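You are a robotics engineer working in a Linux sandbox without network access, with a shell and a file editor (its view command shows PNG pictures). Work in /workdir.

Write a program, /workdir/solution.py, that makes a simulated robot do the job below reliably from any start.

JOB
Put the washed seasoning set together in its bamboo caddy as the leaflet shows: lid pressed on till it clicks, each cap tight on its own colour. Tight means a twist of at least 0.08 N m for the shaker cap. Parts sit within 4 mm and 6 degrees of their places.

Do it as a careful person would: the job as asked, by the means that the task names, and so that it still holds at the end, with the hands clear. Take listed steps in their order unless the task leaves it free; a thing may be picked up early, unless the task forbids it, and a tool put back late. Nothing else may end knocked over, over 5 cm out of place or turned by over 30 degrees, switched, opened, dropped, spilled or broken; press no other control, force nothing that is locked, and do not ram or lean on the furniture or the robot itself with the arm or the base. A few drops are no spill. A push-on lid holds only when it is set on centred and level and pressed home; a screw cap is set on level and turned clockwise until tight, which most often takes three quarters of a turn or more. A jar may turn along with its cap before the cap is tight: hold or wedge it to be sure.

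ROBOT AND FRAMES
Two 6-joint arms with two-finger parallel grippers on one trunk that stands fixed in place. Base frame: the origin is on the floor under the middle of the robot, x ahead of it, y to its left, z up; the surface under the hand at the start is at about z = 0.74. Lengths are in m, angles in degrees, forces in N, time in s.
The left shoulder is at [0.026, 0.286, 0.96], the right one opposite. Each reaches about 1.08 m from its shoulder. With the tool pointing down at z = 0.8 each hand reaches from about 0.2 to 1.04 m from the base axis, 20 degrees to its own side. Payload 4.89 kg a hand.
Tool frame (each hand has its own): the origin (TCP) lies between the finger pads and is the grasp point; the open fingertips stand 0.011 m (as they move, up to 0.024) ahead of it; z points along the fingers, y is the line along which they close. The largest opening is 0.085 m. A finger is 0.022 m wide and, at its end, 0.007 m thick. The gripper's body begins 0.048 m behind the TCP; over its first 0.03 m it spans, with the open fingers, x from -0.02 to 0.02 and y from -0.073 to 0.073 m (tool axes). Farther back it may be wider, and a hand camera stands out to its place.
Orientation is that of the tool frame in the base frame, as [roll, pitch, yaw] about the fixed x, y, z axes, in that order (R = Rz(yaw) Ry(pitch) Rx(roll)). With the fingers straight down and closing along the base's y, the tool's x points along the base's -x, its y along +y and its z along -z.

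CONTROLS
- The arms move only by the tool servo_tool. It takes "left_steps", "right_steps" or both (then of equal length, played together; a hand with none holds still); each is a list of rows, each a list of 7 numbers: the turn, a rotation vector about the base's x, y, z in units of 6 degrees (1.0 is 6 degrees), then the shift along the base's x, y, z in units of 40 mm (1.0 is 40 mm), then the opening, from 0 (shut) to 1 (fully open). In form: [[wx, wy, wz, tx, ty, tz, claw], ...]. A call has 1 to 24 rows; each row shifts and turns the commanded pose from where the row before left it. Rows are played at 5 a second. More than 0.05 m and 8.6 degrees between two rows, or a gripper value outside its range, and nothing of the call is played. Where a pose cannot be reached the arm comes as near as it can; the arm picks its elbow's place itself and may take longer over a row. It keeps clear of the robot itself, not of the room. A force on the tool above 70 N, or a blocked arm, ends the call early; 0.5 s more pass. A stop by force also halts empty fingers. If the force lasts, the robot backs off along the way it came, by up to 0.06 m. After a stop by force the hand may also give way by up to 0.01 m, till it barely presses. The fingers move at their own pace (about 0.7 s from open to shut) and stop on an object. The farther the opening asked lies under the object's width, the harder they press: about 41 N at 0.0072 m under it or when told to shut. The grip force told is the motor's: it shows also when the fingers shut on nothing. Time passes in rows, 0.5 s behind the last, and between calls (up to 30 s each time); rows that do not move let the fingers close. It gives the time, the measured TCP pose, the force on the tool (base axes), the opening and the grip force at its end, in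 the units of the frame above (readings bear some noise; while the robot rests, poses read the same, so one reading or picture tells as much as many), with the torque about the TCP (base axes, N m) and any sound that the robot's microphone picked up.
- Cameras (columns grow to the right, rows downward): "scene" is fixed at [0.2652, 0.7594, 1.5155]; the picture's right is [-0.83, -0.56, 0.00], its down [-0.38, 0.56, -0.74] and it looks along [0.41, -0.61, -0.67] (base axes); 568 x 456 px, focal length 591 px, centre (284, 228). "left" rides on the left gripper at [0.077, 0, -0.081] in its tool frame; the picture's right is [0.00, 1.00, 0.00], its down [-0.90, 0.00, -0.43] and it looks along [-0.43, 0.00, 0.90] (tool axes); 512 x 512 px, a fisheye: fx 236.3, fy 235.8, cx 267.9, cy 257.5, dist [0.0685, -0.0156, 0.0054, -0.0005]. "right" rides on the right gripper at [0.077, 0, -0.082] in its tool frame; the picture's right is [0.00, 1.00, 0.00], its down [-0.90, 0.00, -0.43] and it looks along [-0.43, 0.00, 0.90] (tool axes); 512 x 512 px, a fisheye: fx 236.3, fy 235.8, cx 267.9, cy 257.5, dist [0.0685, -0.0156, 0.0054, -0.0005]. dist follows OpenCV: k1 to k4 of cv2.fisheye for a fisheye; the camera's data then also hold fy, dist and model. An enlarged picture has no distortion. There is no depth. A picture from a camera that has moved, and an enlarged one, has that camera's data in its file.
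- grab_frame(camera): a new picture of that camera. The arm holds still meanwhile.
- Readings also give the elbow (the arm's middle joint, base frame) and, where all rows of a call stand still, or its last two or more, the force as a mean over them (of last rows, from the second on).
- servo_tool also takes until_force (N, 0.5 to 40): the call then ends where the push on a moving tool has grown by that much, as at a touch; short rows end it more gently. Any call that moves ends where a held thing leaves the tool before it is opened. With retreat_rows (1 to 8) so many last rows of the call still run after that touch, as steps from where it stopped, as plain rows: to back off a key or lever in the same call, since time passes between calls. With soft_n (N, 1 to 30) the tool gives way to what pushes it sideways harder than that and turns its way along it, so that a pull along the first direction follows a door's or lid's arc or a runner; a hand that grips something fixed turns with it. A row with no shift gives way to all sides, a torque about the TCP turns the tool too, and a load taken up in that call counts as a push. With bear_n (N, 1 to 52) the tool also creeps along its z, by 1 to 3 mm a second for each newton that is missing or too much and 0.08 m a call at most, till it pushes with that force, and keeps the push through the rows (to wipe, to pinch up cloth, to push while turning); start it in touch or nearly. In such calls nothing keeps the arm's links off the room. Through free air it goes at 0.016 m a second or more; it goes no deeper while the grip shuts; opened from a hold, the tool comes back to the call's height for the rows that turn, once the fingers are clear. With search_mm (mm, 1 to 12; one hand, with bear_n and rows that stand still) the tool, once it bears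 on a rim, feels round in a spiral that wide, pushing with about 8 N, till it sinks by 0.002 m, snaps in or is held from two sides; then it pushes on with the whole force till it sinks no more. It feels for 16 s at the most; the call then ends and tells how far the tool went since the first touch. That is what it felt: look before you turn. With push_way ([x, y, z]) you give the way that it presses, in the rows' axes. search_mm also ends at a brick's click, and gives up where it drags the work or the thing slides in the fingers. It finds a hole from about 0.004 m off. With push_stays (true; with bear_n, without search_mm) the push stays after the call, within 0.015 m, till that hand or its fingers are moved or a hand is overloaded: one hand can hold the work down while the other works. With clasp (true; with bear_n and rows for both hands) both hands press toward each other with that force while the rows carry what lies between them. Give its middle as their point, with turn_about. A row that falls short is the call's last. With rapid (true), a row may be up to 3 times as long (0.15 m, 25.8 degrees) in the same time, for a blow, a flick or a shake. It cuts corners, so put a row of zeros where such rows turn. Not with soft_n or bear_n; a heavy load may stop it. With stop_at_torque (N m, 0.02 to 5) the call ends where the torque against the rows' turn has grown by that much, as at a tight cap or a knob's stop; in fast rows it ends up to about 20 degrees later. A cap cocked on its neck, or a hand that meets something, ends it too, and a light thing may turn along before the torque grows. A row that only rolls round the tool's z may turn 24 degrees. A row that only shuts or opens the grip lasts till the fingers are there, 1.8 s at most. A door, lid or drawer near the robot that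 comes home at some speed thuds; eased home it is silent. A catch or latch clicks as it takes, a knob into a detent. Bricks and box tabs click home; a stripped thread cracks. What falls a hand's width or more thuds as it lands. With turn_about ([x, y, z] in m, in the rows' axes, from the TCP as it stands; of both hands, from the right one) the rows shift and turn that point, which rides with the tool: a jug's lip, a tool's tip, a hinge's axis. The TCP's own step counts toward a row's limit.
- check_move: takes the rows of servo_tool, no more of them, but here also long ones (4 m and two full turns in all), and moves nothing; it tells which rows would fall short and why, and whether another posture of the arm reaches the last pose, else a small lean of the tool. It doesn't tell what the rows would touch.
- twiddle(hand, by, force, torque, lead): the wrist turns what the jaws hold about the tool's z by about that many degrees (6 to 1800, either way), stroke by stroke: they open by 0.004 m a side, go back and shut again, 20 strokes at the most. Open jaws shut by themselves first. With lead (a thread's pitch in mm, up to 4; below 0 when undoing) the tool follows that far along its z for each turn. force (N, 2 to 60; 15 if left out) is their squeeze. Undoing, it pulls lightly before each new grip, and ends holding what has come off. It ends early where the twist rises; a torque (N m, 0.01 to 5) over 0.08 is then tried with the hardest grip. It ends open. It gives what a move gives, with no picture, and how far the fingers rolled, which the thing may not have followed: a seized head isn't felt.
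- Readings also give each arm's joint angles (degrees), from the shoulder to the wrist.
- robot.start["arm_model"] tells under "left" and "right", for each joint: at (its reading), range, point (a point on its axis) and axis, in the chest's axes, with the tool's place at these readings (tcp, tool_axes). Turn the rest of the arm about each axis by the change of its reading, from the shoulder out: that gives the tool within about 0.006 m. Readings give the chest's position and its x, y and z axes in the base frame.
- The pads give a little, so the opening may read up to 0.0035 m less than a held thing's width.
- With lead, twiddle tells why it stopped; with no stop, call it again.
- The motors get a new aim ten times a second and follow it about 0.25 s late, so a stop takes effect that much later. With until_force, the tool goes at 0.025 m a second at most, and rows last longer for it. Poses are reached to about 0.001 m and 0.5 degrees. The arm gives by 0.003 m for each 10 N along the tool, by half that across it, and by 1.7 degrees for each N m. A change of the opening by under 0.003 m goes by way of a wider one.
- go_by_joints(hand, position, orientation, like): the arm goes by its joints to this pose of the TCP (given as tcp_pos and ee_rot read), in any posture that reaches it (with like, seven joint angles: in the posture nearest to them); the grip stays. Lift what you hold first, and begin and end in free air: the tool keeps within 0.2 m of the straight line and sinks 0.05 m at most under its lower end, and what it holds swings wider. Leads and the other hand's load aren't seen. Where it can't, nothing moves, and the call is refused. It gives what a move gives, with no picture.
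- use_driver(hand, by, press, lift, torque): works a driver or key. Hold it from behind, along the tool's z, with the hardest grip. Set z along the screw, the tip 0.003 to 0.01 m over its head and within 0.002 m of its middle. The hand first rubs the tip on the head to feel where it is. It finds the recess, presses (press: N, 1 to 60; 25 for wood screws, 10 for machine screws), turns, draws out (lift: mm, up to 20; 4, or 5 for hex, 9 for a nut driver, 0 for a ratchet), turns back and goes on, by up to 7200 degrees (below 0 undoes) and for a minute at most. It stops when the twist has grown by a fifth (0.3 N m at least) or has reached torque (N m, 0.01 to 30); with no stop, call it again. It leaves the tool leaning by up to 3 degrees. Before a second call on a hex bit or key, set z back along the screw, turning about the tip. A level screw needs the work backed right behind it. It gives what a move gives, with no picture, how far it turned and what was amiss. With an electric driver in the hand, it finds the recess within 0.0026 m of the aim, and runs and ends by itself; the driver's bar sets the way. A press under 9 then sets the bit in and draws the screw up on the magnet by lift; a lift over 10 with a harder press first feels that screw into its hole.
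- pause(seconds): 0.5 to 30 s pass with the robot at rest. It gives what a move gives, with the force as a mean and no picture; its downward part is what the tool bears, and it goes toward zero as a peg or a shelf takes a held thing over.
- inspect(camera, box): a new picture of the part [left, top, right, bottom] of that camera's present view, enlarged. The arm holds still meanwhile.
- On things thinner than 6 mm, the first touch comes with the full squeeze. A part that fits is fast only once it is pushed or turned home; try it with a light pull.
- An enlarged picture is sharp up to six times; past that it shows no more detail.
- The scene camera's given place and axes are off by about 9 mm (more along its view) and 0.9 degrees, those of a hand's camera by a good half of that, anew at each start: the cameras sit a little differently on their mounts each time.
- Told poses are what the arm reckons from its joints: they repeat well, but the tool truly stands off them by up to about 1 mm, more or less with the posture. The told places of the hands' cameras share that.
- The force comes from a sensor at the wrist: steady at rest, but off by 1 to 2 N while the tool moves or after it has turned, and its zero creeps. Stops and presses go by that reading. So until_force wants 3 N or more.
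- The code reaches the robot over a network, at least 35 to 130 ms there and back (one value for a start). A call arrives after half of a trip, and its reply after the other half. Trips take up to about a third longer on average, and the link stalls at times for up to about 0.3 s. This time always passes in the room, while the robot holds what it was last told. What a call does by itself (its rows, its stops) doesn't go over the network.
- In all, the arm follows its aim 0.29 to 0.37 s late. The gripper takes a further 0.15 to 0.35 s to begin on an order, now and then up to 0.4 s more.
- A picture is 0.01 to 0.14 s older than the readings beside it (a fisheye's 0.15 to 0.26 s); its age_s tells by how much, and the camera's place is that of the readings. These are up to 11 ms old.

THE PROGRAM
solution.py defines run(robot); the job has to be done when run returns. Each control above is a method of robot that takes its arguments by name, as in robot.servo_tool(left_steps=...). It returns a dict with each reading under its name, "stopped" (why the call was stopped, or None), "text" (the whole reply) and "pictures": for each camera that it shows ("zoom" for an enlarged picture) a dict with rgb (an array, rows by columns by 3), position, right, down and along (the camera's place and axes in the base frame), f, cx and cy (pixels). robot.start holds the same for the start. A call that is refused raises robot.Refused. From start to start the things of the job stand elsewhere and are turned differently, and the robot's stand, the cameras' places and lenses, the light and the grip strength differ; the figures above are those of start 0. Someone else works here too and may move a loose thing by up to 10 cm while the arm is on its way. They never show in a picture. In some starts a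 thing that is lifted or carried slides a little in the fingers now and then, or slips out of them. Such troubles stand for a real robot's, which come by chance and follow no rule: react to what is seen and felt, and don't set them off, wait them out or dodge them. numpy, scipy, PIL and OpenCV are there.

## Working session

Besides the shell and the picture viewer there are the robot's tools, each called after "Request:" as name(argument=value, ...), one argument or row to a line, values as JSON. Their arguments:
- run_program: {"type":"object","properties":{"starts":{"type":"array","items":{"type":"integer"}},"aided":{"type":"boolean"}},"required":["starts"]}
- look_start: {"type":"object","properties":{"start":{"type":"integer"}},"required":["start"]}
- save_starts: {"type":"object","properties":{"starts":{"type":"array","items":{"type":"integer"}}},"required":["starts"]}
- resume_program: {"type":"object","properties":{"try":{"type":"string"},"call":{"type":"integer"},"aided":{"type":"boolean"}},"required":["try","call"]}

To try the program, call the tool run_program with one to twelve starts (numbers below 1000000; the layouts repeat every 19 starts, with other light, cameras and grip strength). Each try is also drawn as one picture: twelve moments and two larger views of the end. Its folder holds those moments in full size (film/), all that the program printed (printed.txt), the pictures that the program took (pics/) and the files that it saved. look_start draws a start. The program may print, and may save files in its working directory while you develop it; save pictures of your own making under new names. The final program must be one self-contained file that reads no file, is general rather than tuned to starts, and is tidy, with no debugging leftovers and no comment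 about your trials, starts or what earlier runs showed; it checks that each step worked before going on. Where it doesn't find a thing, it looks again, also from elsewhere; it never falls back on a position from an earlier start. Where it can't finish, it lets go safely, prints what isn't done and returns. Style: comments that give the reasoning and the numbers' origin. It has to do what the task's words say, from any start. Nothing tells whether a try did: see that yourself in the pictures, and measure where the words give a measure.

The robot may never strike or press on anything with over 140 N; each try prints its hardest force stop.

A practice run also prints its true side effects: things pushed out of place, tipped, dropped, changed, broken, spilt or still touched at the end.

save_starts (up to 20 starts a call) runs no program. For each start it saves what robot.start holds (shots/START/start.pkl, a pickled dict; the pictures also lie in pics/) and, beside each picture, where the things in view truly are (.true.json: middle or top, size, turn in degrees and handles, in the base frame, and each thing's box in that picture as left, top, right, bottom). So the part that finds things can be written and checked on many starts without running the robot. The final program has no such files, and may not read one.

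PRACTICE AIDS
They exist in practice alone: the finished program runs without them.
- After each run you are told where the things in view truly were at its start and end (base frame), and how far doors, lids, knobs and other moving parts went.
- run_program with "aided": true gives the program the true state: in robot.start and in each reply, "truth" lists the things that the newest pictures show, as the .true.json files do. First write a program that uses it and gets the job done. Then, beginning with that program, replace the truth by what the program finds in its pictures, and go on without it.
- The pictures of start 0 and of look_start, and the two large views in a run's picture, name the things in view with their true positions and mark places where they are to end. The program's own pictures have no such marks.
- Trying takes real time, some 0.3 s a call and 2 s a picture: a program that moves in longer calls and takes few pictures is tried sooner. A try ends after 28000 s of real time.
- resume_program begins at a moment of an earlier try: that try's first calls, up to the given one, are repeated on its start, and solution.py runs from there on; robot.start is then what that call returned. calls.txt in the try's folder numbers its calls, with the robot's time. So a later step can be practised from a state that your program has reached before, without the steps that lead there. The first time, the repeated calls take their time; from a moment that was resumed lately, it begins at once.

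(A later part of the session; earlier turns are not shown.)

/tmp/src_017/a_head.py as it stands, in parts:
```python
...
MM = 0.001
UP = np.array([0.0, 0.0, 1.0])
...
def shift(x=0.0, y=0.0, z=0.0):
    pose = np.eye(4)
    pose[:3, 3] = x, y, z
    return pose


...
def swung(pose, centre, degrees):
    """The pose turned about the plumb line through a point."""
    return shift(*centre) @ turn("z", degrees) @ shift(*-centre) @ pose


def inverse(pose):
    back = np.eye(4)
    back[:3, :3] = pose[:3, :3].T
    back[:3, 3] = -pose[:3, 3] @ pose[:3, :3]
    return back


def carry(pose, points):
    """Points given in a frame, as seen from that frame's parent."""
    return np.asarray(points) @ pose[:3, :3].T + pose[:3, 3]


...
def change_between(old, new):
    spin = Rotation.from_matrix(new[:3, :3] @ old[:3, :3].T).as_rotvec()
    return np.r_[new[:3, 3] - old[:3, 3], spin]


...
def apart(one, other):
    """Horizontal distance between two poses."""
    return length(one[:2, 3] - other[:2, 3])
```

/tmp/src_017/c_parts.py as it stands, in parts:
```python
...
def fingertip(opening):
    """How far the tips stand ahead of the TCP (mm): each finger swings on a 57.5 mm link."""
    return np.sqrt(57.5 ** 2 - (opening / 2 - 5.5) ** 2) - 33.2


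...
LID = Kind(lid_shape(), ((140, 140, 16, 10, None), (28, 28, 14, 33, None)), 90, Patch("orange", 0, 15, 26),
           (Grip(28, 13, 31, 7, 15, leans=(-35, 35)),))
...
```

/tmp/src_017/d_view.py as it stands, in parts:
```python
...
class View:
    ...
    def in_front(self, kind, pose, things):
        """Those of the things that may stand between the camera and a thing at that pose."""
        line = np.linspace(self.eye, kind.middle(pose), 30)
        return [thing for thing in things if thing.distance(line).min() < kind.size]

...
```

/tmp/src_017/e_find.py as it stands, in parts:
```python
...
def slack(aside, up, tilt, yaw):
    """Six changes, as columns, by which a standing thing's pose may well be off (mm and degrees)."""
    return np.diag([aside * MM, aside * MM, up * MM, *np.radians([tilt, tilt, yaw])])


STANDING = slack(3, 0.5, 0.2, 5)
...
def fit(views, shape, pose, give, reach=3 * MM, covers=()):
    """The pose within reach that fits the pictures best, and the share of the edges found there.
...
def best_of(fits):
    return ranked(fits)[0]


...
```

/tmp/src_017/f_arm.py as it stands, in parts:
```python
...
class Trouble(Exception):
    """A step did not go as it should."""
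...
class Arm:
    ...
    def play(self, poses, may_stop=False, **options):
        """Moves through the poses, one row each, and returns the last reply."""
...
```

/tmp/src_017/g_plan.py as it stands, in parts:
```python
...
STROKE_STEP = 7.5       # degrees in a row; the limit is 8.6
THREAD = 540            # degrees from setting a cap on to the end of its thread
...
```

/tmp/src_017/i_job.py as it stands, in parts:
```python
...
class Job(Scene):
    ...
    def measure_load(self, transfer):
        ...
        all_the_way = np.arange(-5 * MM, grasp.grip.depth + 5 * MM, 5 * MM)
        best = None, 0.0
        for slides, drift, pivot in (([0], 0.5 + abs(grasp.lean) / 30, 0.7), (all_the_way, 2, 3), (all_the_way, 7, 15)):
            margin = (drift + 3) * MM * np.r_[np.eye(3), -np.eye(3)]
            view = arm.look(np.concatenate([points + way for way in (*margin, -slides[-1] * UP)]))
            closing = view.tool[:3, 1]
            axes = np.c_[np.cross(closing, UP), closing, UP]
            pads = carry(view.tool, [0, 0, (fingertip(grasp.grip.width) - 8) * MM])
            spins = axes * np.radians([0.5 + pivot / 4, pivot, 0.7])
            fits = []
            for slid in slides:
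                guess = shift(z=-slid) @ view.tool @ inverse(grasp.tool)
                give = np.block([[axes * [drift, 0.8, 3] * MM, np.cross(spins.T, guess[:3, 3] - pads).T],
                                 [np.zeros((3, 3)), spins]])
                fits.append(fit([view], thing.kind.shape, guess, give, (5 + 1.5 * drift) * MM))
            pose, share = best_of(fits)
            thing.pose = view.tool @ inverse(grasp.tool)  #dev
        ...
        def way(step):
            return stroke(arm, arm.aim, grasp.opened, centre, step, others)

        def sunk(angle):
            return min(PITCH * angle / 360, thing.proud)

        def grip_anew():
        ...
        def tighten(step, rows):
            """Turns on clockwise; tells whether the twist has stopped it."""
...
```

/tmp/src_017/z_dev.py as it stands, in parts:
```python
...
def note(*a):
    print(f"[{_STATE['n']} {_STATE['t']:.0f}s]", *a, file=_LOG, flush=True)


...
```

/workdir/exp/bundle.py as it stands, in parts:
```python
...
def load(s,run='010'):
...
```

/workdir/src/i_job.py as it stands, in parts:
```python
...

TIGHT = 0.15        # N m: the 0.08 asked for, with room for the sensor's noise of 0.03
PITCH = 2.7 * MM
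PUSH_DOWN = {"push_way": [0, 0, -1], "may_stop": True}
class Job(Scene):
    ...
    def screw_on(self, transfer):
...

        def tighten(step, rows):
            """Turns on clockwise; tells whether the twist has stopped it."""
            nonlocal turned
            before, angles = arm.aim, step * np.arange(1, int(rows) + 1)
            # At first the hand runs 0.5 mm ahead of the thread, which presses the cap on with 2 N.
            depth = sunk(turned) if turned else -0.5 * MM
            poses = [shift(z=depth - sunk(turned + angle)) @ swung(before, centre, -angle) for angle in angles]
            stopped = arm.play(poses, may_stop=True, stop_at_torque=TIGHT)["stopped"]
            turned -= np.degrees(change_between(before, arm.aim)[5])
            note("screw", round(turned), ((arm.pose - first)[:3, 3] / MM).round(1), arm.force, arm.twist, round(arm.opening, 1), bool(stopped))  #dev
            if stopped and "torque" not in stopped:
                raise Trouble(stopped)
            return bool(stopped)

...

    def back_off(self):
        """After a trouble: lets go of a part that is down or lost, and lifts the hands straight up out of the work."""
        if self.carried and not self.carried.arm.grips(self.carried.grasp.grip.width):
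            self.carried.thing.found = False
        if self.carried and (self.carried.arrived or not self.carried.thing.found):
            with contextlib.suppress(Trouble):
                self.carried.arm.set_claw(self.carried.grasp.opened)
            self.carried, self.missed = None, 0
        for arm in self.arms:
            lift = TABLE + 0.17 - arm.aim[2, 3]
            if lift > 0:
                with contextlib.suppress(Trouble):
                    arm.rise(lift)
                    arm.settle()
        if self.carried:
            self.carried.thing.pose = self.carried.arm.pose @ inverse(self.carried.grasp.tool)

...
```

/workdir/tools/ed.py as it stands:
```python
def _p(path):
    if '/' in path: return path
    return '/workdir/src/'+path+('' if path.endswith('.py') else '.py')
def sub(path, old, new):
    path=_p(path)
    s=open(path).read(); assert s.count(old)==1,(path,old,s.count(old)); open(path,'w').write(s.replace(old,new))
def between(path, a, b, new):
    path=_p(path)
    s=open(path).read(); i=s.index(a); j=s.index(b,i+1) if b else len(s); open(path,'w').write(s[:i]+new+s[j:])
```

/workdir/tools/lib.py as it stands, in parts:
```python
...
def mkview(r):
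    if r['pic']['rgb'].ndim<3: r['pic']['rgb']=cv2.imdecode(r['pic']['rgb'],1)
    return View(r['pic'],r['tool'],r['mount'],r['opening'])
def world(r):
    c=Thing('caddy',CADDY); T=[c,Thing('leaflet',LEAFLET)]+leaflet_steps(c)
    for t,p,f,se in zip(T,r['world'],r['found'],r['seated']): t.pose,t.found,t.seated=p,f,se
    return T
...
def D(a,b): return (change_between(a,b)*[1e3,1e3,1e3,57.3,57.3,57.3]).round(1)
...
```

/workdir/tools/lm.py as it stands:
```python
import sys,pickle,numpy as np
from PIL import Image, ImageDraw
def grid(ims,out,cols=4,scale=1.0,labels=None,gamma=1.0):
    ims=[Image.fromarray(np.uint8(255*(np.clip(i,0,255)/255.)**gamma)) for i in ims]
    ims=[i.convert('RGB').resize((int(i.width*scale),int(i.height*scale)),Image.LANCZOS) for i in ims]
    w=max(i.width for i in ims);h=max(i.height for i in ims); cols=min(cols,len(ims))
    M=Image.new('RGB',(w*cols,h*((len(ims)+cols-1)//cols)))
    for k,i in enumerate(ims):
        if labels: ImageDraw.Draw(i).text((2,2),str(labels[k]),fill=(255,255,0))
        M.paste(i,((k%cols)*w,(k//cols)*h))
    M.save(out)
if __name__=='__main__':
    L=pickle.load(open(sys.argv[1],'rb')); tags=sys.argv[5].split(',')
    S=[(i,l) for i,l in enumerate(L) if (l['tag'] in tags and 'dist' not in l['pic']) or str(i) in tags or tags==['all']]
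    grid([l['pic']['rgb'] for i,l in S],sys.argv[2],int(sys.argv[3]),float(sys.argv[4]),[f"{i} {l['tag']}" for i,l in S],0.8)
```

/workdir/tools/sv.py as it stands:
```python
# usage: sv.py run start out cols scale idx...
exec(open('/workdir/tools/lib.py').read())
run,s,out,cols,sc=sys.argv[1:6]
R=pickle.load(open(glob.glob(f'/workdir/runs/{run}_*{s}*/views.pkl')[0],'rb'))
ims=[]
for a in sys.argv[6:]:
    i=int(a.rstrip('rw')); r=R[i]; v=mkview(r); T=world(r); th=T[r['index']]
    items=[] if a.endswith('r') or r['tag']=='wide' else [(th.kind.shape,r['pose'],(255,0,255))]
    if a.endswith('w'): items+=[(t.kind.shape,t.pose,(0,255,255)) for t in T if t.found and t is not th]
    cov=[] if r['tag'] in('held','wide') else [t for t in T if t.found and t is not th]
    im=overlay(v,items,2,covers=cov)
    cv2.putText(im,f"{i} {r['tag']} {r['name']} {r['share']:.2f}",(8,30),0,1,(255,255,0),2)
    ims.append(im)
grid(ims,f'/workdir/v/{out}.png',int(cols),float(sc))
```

Request:
resume_program(
  try="017_start922",
  call=540,
)

```text
start 922: the program ran to its end; ended at 1268 s after 222 calls; force stops 0; side effects: sb chilli cap is still touched; picture: runs/018_start922/film.png
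truly, at the start (base frame, m): clear tub middle [0.864, 0.399, 0.776], turned -91.0 degrees; dipper well middle [0.931, 0.013, 0.763], turned 25.0 degrees; corner cup middle [0.931, -0.074, 0.765], turned -163.0 degrees; corner cup middle [0.752, -0.315, 0.765], turned -90.0 degrees; corner cup middle [0.806, -0.208, 0.765], turned -162.0 degrees; corner cup middle [0.687, -0.182, 0.765], turned 46.0 degrees; little dipper middle [0.653, 0.214, 0.77], turned -170.0 degrees; seal frame middle [0.687, 0.413, 0.745], turned 2.0 degrees; chilli shaker middle [0.562, -0.271, 0.78], turned 35.0 degrees; cumin shaker middle [0.568, -0.065, 0.78], turned -105.0 degrees; peppercorn shaker middle [0.616, 0.098, 0.78], turned -89.0 degrees; tub lid middle [0.659, 0.626, 0.756], turned -142.0 degrees; shaker cap middle [0.773, -0.093, 0.748], turned 42.0 degrees; shaker cap middle [0.933, -0.318, 0.748], turned 178.0 degrees; shaker cap middle [0.593, 0.184, 0.748], turned 18.0 degrees; bamboo caddy middle [0.79, 0.147, 0.752], turned -90.0 degrees
truly, at the end (base frame, m): clear tub middle [0.798, 0.183, 0.784], turned -93.0 degrees; dipper well middle [0.798, 0.183, 0.775], turned -93.0 degrees; corner cup middle [0.763, 0.152, 0.777], turned 176.0 degrees; corner cup middle [0.829, 0.148, 0.777], turned -92.0 degrees; corner cup middle [0.767, 0.219, 0.777], turned 87.0 degrees; corner cup middle [0.832, 0.215, 0.777], turned -3.0 degrees; little dipper middle [0.798, 0.183, 0.788], turned -92.0 degrees; seal frame middle [0.798, 0.184, 0.819], turned -3.0 degrees; chilli shaker middle [0.854, 0.057, 0.788], turned 90.0 degrees; cumin shaker middle [0.791, 0.061, 0.788], turned -91.0 degrees; peppercorn shaker middle [0.727, 0.064, 0.788], turned -91.0 degrees; tub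 lid middle [0.798, 0.183, 0.834], turned 178.0 degrees; shaker cap middle [0.854, 0.057, 0.825], turned -104.0 degrees; shaker cap middle [0.791, 0.061, 0.825], turned 29.0 degrees; shaker cap middle [0.727, 0.064, 0.825], turned -178.0 degrees; bamboo caddy middle [0.795, 0.146, 0.752], turned -93.0 degrees
518.7:0.0 519.6:0.02 520.5:0.03 521.4:0.02 522.6:0.05 523.5:0.04 524.4:0.04 525.3:0.05 526.6:0.05 527.5:0.06 528.4:0.06 529.6:0.08 530.4:0.08 531.3:0.08 532.5:0.09 533.3:0.08 534.5:0.1 535.3:0.09 536.2:0.1 537.2:0.09 538.5:0.11 539.3:0.11 540.7:0.1 541.4:0.12 542.2:0.12 543.6:0.12 544.3:0.15 544.8:0.48
544.6:0.11 543.9:-0.02 542.9:-0.04 541.9:-0.04 540.6:-0.04 539.6:-0.05 538.6:-0.05 537.9:-0.17 537.0:-0.17 535.9:-0.17 534.8:-0.15 534.1:-0.17 532.7:-0.16 532.0:-0.18 531.0:-0.16 530.1:-0.15 528.9:-0.14 528.1:-0.13 527.1:-0.14 525.8:-0.06 525.0:-0.14 523.8:-0.1 523.0:-0.11 521.9:-0.09 521.0:-0.09 519.8:-0.1 518.9:-0.07 518.0:-0.07
t 1.25 544.5 True 0.01
t 1.25 544.6 True 0.05
open 0.0
541.6:-0.01 540.6:0.0 539.6:0.0 538.6:-0.03 537.9:-0.15 537.1:-0.15 535.9:-0.14 534.9:-0.13 534.1:-0.15 532.8:-0.12 532.0:-0.13 531.1:-0.13 529.7:-0.12 528.9:-0.12 527.8:-0.1 527.0:-0.11 525.8:-0.09 525.0:-0.1 523.9:-0.08 522.9:-0.08 522.0:-0.07 520.7:-0.07 519.9:-0.07 519.0:-0.05
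t 0.8 537.6 False 0.13
t 0.8 544.6 True 0.04
t 0.8 544.6 True 0.07
open 0.0
541.8:0.0 540.8:0.0 539.8:0.0 538.8:0.01 538.0:-0.09 536.9:-0.13 536.0:-0.13 535.0:-0.13 534.1:-0.13 532.9:-0.13 531.8:-0.13 531.1:-0.12 530.0:-0.12 529.0:-0.11 528.0:-0.11 526.8:-0.1 526.0:-0.09 524.7:-0.09 523.9:-0.08 522.8:-0.08 522.0:-0.07 520.7:-0.06 519.8:-0.05 518.9:-0.05
```

```bash
cd /workdir; python3 - <<'E'
exec(open('tools/ed.py').read())
sub('i_job','TIGHT = 0.15        # N m: the 0.08 asked for, with room for the sensor\'s noise of 0.03\n','''# Over a thread's last 30 degrees the twist rises to 0.13 N m, and then the cap goes no farther. A stop
# at 0.2 N m feels that end, and is well over the 0.08 asked for even if the sensor has drifted by 0.05.
TIGHT = 0.2
''')
between('i_job','        def tighten(step, rows):','    def back_off','''        def tighten(step, rows=1):
            """Turns on clockwise, by `step` degrees in each row; tells whether the twist has stopped it."""
            nonlocal turned
            before, angles = arm.aim, step * np.arange(1, int(rows) + 1)
            # At first the hand runs 0.5 mm ahead of the thread, which presses the cap on with 2 N.
            depth = sunk(turned) if turned else -0.5 * MM
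            poses = [shift(z=depth - sunk(turned + angle)) @ swung(before, centre, -angle) for angle in angles]
            stopped = arm.play(poses, may_stop=True, stop_at_torque=TIGHT)["stopped"]
            turned -= np.degrees(change_between(before, arm.aim)[5])
            note("screw", round(turned, 1), ((arm.pose - first)[:3, 3] / MM).round(1), arm.force, arm.twist, round(arm.opening, 1), bool(stopped))  #dev
            if stopped and "torque" not in stopped:
                raise Trouble(stopped)
            return bool(stopped)

        # The sensor drifts as the wrist turns, so one stop proves little. At the thread's end the
        # twist has to come twice in a row, short of it four times, and each time with a new grip.
        stops = 0
        while stops < (2 if turned > THREAD - 5 else 4):
            if turned > 2 * THREAD:
                raise Trouble(f"the {thing.name} does not get tight")
            if (stops and turned <= THREAD - 5) or len(way(-STROKE_STEP)) < 3:
                grip_anew()
            # Short calls keep the drift small.
            room = STROKE_STEP * len(way(-STROKE_STEP))
            quick = 0 if stops else min(room, THREAD - 25 - turned, 90) // STROKE_STEP
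            if quick > 0:
                held = tighten(STROKE_STEP, quick)
            else:
                # A stop counts from the twist at the call's start, so that is eased off first. It takes
                # 0.3 s to act, so the last stretch goes slowly, or the whole caddy would be turned along.
                tighten(-1)
                held = tighten(1.25, min(room, 30) // 1.25)
            stops = stops + 1 if held else 0
        # The shaker has turned by 3 degrees into its pocket's walls; this sets it straight again.
        arm.play([swung(arm.aim, centre, 2.5)])

''')
E
python3 tools/sv.py 017 928 a 2 0.7 86 88 92 86r; sed -n '/PLAN lid/,/PLAN green/p' runs/017_start928/log.txt | cut -c1-100
```

```text
[311 533s] PLAN lid left 0 28 True 0
[315 539s]   v85 meas lid 0.95  [ 0.6  0.7  0.3 -0.1  0.   0. ]
[318 544s] grip 27.6 42.0 [0.1 0.2 0.2]
[322 552s]   v86 held lid 0.54 F [0.3 0.5 4.4 0.1 0.3 0.2]
[323 552s]   v87 held lid 0.56 F [ 2.3  0.1  2.6 -0.3  0.9  0.2]
[324 552s]   v88 held lid 0.64 F [ 0.2  0.6  7.5 -0.8  7.   0.3]
[324 552s] TROUBLE the lid can't be made out in the hand
[326 555s] PLAN lid left 0 28 True 20
[330 559s]   v89 held lid 0.53 F [0.2 0.1 4.6 0.3 0.3 0.1]
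[331 559s]   v90 held lid 0.55 F [ 2.3  0.1  2.6 -0.1  1.   0.2]
[332 559s]   v91 held lid 0.62 F [-0.   0.8  7.8 -1.2  6.9  0.2]
[332 559s] TROUBLE the lid can't be made out in the hand
[334 562s] PLAN lid left 0 28 False 40
[338 569s]   v92 held lid 0.72 F [ 0.   0.6  4.9 -0.3  0.1  1.5]
[339 569s]   v93 held lid 0.73 F [-0.2  0.6  5.3 -0.4  0.1  1.5]
[340 569s]   v94 held lid 0.65 F [ 0.   0.7  7.7 -1.   6.9  0.3]
[343 572s] down 0 True [ 0.3  0.4  0.5 -0.  -0.   0.2] [ 0.4 -0.1  1. ]
[347 576s]   v95 meas lid 0.94  [-0.1  0.5  0.  -0.2  0.1 -1.3]
[347 576s] PLAN lid left 0 28 True 1
[351 581s]   v96 meas lid 0.91  [-0.  -0.1  0.1 -0.   0.   0.1]
[354 586s] grip 27.6 41.2 [-0.3  0.9  2.5]
[358 592s]   v97 held lid 0.75 F [-0.3  0.4 -0.6 -0.1  0.1  0. ]
[359 592s]   v98 meas seal frame 0.84  [-0.2  0.2  0.  -0.  -0.   0.1]
[361 595s] down 0 True [ 0.2  0.4  1.4  0.   0.1 -0.3] [-0.2  0.1  0.9]
[361 595s] slid -0.2
[362 597s]    ! servo_tool ['heard: snap']
[362 597s] press 26 [0.83896384 0.08333781 0.85409838] [-1.3 -0.3 24.9]
[367 604s]   v99 meas lid 0.91  [-0.4  0.3  0.3 -0.1  0.1 -0.4]
[367 604s] PLAN green shaker right 0 42 True 1
```

View /workdir/v/a.png

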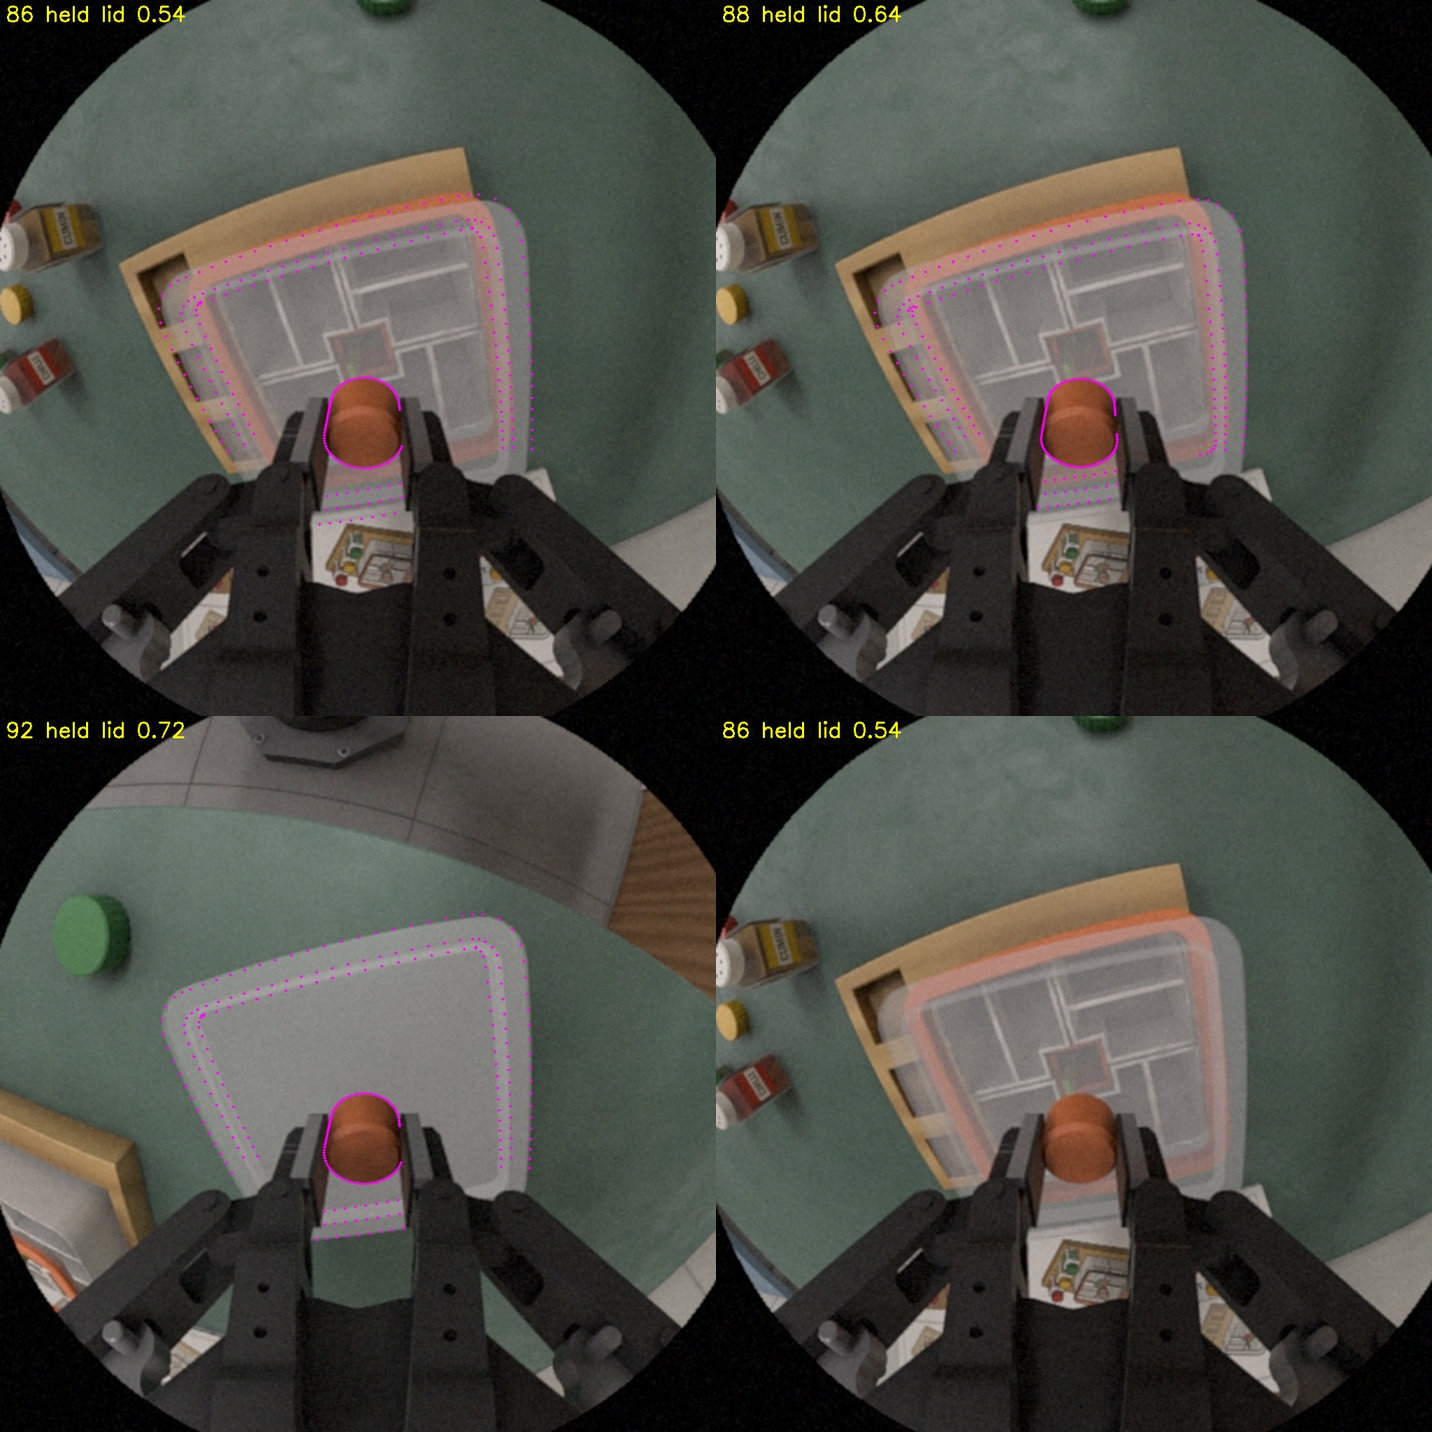

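```bash
cd /workdir; export OMP_NUM_THREADS=1 OPENBLAS_NUM_THREADS=1; cat > /tmp/t.py <<'E'
exec(open('/workdir/tools/lib.py').read())
for run,idx in (('017_start928',(87,90,97)),('016_start917',(92,96,103))):
  R=pickle.load(open(f'runs/{run}/views.pkl','rb'))
  for i in idx:
    r=R[i]; view=mkview(r); print(run,i,end=' ')
    for drift,pivot,yw in ((2,3,0.7),(2,3,1.5),(2,3,2.5),(0.5,0.7,1.5)):
        closing=view.tool[:3,1]; axes=np.c_[np.cross(closing,UP),closing,UP]; pads=carry(view.tool,[0,0,(fingertip(28)-8)*MM])
        spins=axes*np.radians([0.5+pivot/4,pivot,yw]); fits=[]
        for slid in (np.arange(-5,23,5)*MM if pivot>1 else [0]):
            guess=shift(z=-slid)@r['prior']
            give=np.block([[axes*[drift,0.8,3]*MM,np.cross(spins.T,guess[:3,3]-pads).T],[np.zeros((3,3)),spins]])
            fits.append(fit([view],LID.shape,guess,give,(5+1.5*drift)*MM))
        p,s=best_of(fits); ref=inverse(view.tool); print('%.2f'%s,D(ref@r['prior'],ref@p).tolist(),end=' ')
    print()
E
python3 /tmp/t.py; for d in runs/01[467]*; do grep -A1 "held dipper [01]" $d/log.txt | grep "meas dipper well" | awk -v d=${d:14} '{printf "%s:%s %s %s%s%s| ", d,$3,$7,$8,$9,$10}'; done; python3 tools/sv.py 017 919 a 2 0.7 86 86w
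```

```text
017_start928 87 0.56 [2.3, 0.1, 2.6, -0.3, 0.9, 0.2] 0.82 [0.0, 0.4, 4.8, 0.0, -0.1, 2.7] 0.82 [0.0, 0.4, 4.8, 0.1, -0.2, 2.9] 0.82 [0.0, 0.4, 4.8, 0.0, -0.1, 2.7] 
017_start928 90 0.55 [2.3, 0.1, 2.6, -0.1, 1.0, 0.2] 0.80 [0.0, 0.4, 4.8, -0.0, -0.1, 2.7] 0.81 [-0.0, 0.4, 4.9, 0.0, -0.1, 2.9] 0.80 [0.0, 0.4, 4.8, -0.0, -0.1, 2.7] 
017_start928 97 0.76 [-0.3, 0.4, -0.7, -0.0, 0.3, 0.0] 0.76 [-0.3, 0.4, -0.7, -0.0, 0.3, 0.0] 0.76 [-0.3, 0.4, -0.7, -0.0, 0.3, 0.0] 0.75 [-0.3, 0.4, -0.6, -0.1, 0.1, 0.0] 
016_start917 92 0.62 [1.1, 0.4, 0.1, 0.1, 2.1, -0.1] 0.84 [1.8, 0.6, 0.7, 0.0, 5.5, -2.3] 0.84 [1.8, 0.6, 0.7, -0.0, 5.6, -2.5] 0.56 [0.2, 0.5, 0.1, -0.0, 0.0, 0.3] 
016_start917 96 0.73 [1.6, -0.3, -1.4, 0.7, 0.4, -0.6] 0.81 [1.0, 0.1, 0.2, -0.0, 2.8, -2.3] 0.85 [1.1, 0.2, 0.8, -0.1, 3.8, -2.5] 0.78 [0.6, 0.0, -0.4, 0.2, 0.5, -2.2] 
016_start917 103 0.79 [-0.0, 0.1, 0.3, -0.0, 0.7, 0.9] 0.79 [-0.0, 0.0, 0.5, 0.1, 0.7, 1.3] 0.79 [-0.0, 0.0, 0.5, 0.1, 0.6, 1.4] 0.77 [-0.0, 0.0, 0.3, 0.1, 0.2, 1.4] 
42:v72 0.85 [0.6-0.7| 44:v69 0.86 [0.90.1| 45:v72 0.84 [0.8-0.9| 47:v70 0.83 [0.6-0.2| 48:v74 0.95 [1.20.| 49:v71 0.80 [0.3-0.1| 50:v72 0.84 [-0.6-2.70.| 51:v81 0.74 [-0.3-0.70.1| 52:v66 0.83 [1.1-0.2| 54:v86 0.84 [0.5-0.6| 55:v74 0.68 [1.61.| 55:v76 0.59 [-1.30.30.1| 55:v78 0.66 [3.40.4| 55:v80 0.59 [-1.10.7-0.| 57:v70 0.76 [0.50.6| 913:v82 0.67 [1.5-1.1| 915:v93 0.80 [0.71.2| 917:v68 0.92 [-0.4-1.0.1| 918:v73 0.83 [-0.31.7-0.| 919:v86 0.59 [-3.2-0.80.| 920:v103 0.78 [0.20.4| 921:v76 0.70 [1.9-0.9| 922:v72 0.79 [0.90.7| 923:v83 0.91 [0.51.1| 924:v81 0.88 [1.32.1| 925:v79 0.89 [-0.61.0.| 926:v66 0.89 [0.70.7| 927:v82 0.77 [0.21.4| 928:v79 0.74 [0.8-0.9| 929:v75 0.76 [0.90.1| 
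```

View /workdir/v/a.png

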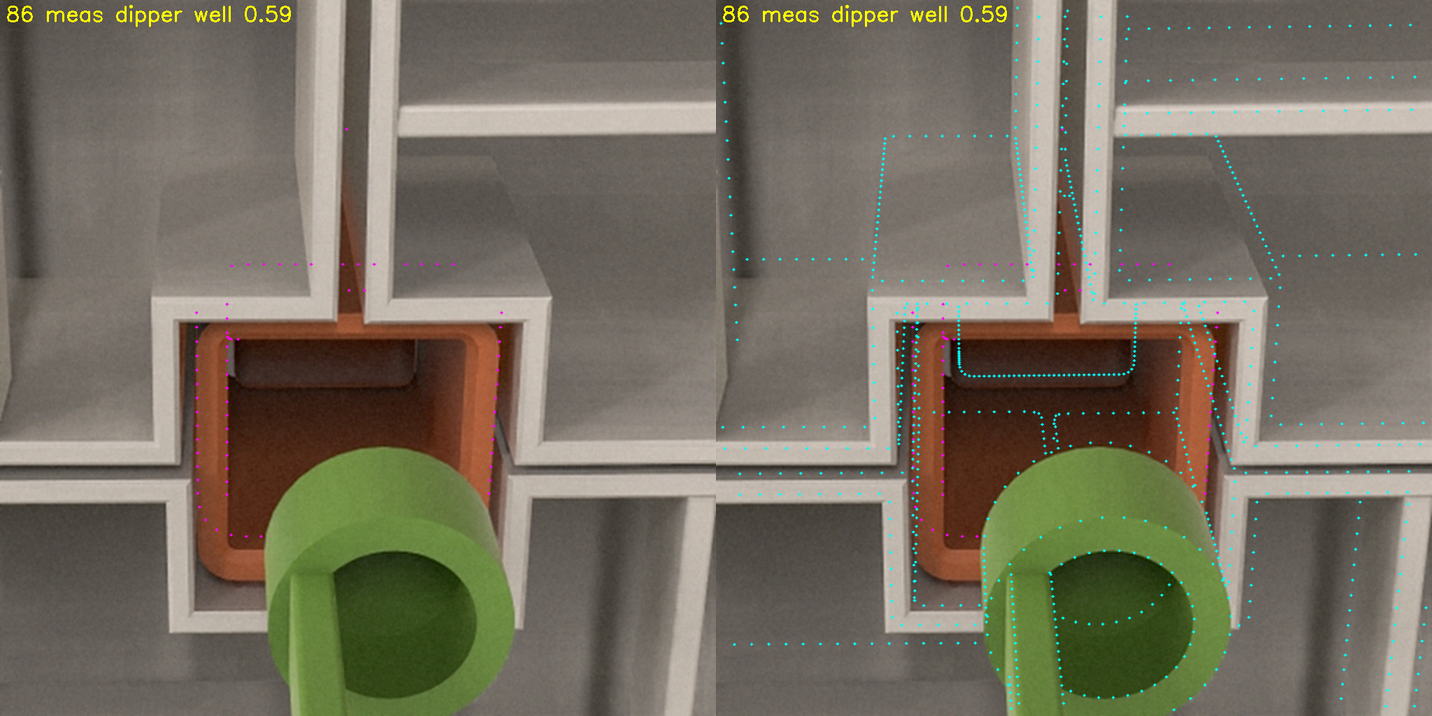

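```bash
cd /workdir; export OMP_NUM_THREADS=1 OPENBLAS_NUM_THREADS=1; sed -i 's/np.radians(\[0.5 + pivot \/ 4, pivot, 0.7\])/np.radians([0.5 + pivot \/ 4, pivot, 0.7 + pivot \/ 3])/' src/i_job.py; cat > /tmp/t.py <<'E'
exec(open('/workdir/tools/lib.py').read())
W=[]
for f in sorted(glob.glob('runs/01[2-7]*/views.pkl')):
    R=pickle.load(open(f,'rb'))
    for i,r in enumerate(R):
        if r['tag']=='meas' and r['seated'][r['index']] and R[i-1]['tag']=='held':
            W.append((f.split('/')[1].replace('_start',':'),i,r))
pickle.dump(W,open('/tmp/bases.pkl','wb')); print(len(W))
E
python3 /tmp/t.py; cat > exp/bases.py <<'E'
exec(open('/workdir/tools/lib.py').read())
W=pickle.load(open('/tmp/bases.pkl','rb'))
for n,i,r in W:
    if r['name']!='dipper well': continue
    v=mkview(r); T=world(r); th=T[r['index']]; cov=v.in_front(th.kind,th.pose,[t for t in T if t.found and t is not th])
    p0,s0=fit([v],th.kind.shape,th.pose,STANDING,4*MM,cov); fits=[]
    for dx,dy in itertools.product((-2,0,2),repeat=2):
        p=shift(dx*MM,dy*MM)@th.pose
        for _ in range(2):
            m=shift(*(p-th.pose)[:3,3]); c=[replace(x,pose=m@x.pose) if x.seated else x for x in cov]
            p,s=fit([v],th.kind.shape,p,slack(1,0.5,0.2,2),1.5*MM,c)
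        fits.append((p,s))
    p,s=best_of(fits); s2=max([x for q,x in fits if apart(p,q)>0.001],default=0)
    print(n,i,'%.2f'%s0,D(th.pose,p0)[:2].tolist(),'%.2f/%.2f'%(s,s2),'' if apart(p,p0)<0.0003 else D(th.pose,p)[:2].tolist(),end=' | ')
E
python3 exp/bases.py
```

```text
423
012:39 79 0.79 [1.3, 0.6] 0.92/0.65  | 012:56 75 0.89 [-0.1, 0.9] 0.88/0.51  | 013:38 73 0.90 [0.3, 0.2] 0.87/0.65  | 013:40 71 0.50 [0.9, 1.3] 0.74/0.58 [2.7, 1.3] | 013:41 78 0.87 [1.0, -2.1] 0.85/0.56  | 013:43 71 0.65 [0.0, -1.5] 0.69/0.48  | 013:46 81 0.90 [0.2, 0.2] 0.96/0.81  | 013:53 89 0.78 [0.7, -1.0] 0.77/0.73  | 014:42 72 0.82 [0.7, -0.7] 0.83/0.56  | 014:44 69 0.86 [0.9, 0.1] 0.87/0.69 [1.7, 0.1] | 014:45 72 0.78 [0.7, -0.9] 0.79/0.65  | 014:47 70 0.84 [0.6, -0.3] 0.90/0.58  | 014:48 74 0.95 [1.2, 0.0] 0.96/0.74  | 014:49 71 0.79 [0.3, -0.1] 0.82/0.67  | 014:50 72 0.84 [-0.6, -2.7] 0.86/0.58  | 014:51 81 0.71 [-0.2, -0.7] 0.75/0.53  | 014:52 66 0.81 [1.1, -0.2] 0.91/0.72  | 014:54 86 0.82 [0.5, -0.6] 0.86/0.60  | 014:55 74 0.63 [0.1, 1.3] 0.73/0.49  | 014:55 76 0.59 [-1.3, 0.3] 0.49/0.44 [0.2, 1.2] | 014:55 78 0.60 [-0.3, 0.1] 0.69/0.59  | 014:55 80 0.46 [-2.0, 0.5] 0.45/0.45 [2.6, -2.8] | 014:57 70 0.70 [0.5, 0.6] 0.72/0.49  | 015:905 72 0.45 [-0.3, -1.3] 0.83/0.53 [-4.0, -1.1] | 015:908 78 0.75 [0.7, -0.1] 0.86/0.69  | 016:913 82 0.67 [1.5, -1.1] 0.80/0.70  | 016:915 93 0.80 [0.7, 1.2] 0.83/0.48  | 016:917 68 0.92 [-0.4, -1.0] 0.92/0.73  | 017:918 73 0.83 [-0.3, 1.7] 0.88/0.66  | 017:919 86 0.59 [-3.2, -0.8] 0.73/0.63 [1.9, -0.9] | 017:920 103 0.78 [0.2, 0.4] 0.78/0.64  | 017:921 76 0.70 [1.9, -0.9] 0.82/0.60  | 017:922 72 0.79 [0.9, 0.7] 0.85/0.50  | 017:923 83 0.91 [0.5, 1.1] 0.84/0.65  | 017:924 81 0.88 [1.3, 2.1] 0.92/0.71  | 017:925 79 0.89 [-0.6, 1.0] 0.88/0.80  | 017:926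 66 0.89 [0.7, 0.7] 0.94/0.67  | 017:927 82 0.77 [0.2, 1.4] 0.77/0.67  | 017:928 79 0.74 [0.8, -0.9] 0.81/0.51  | 017:929 75 0.76 [0.9, 0.1] 0.78/0.59  | 
```

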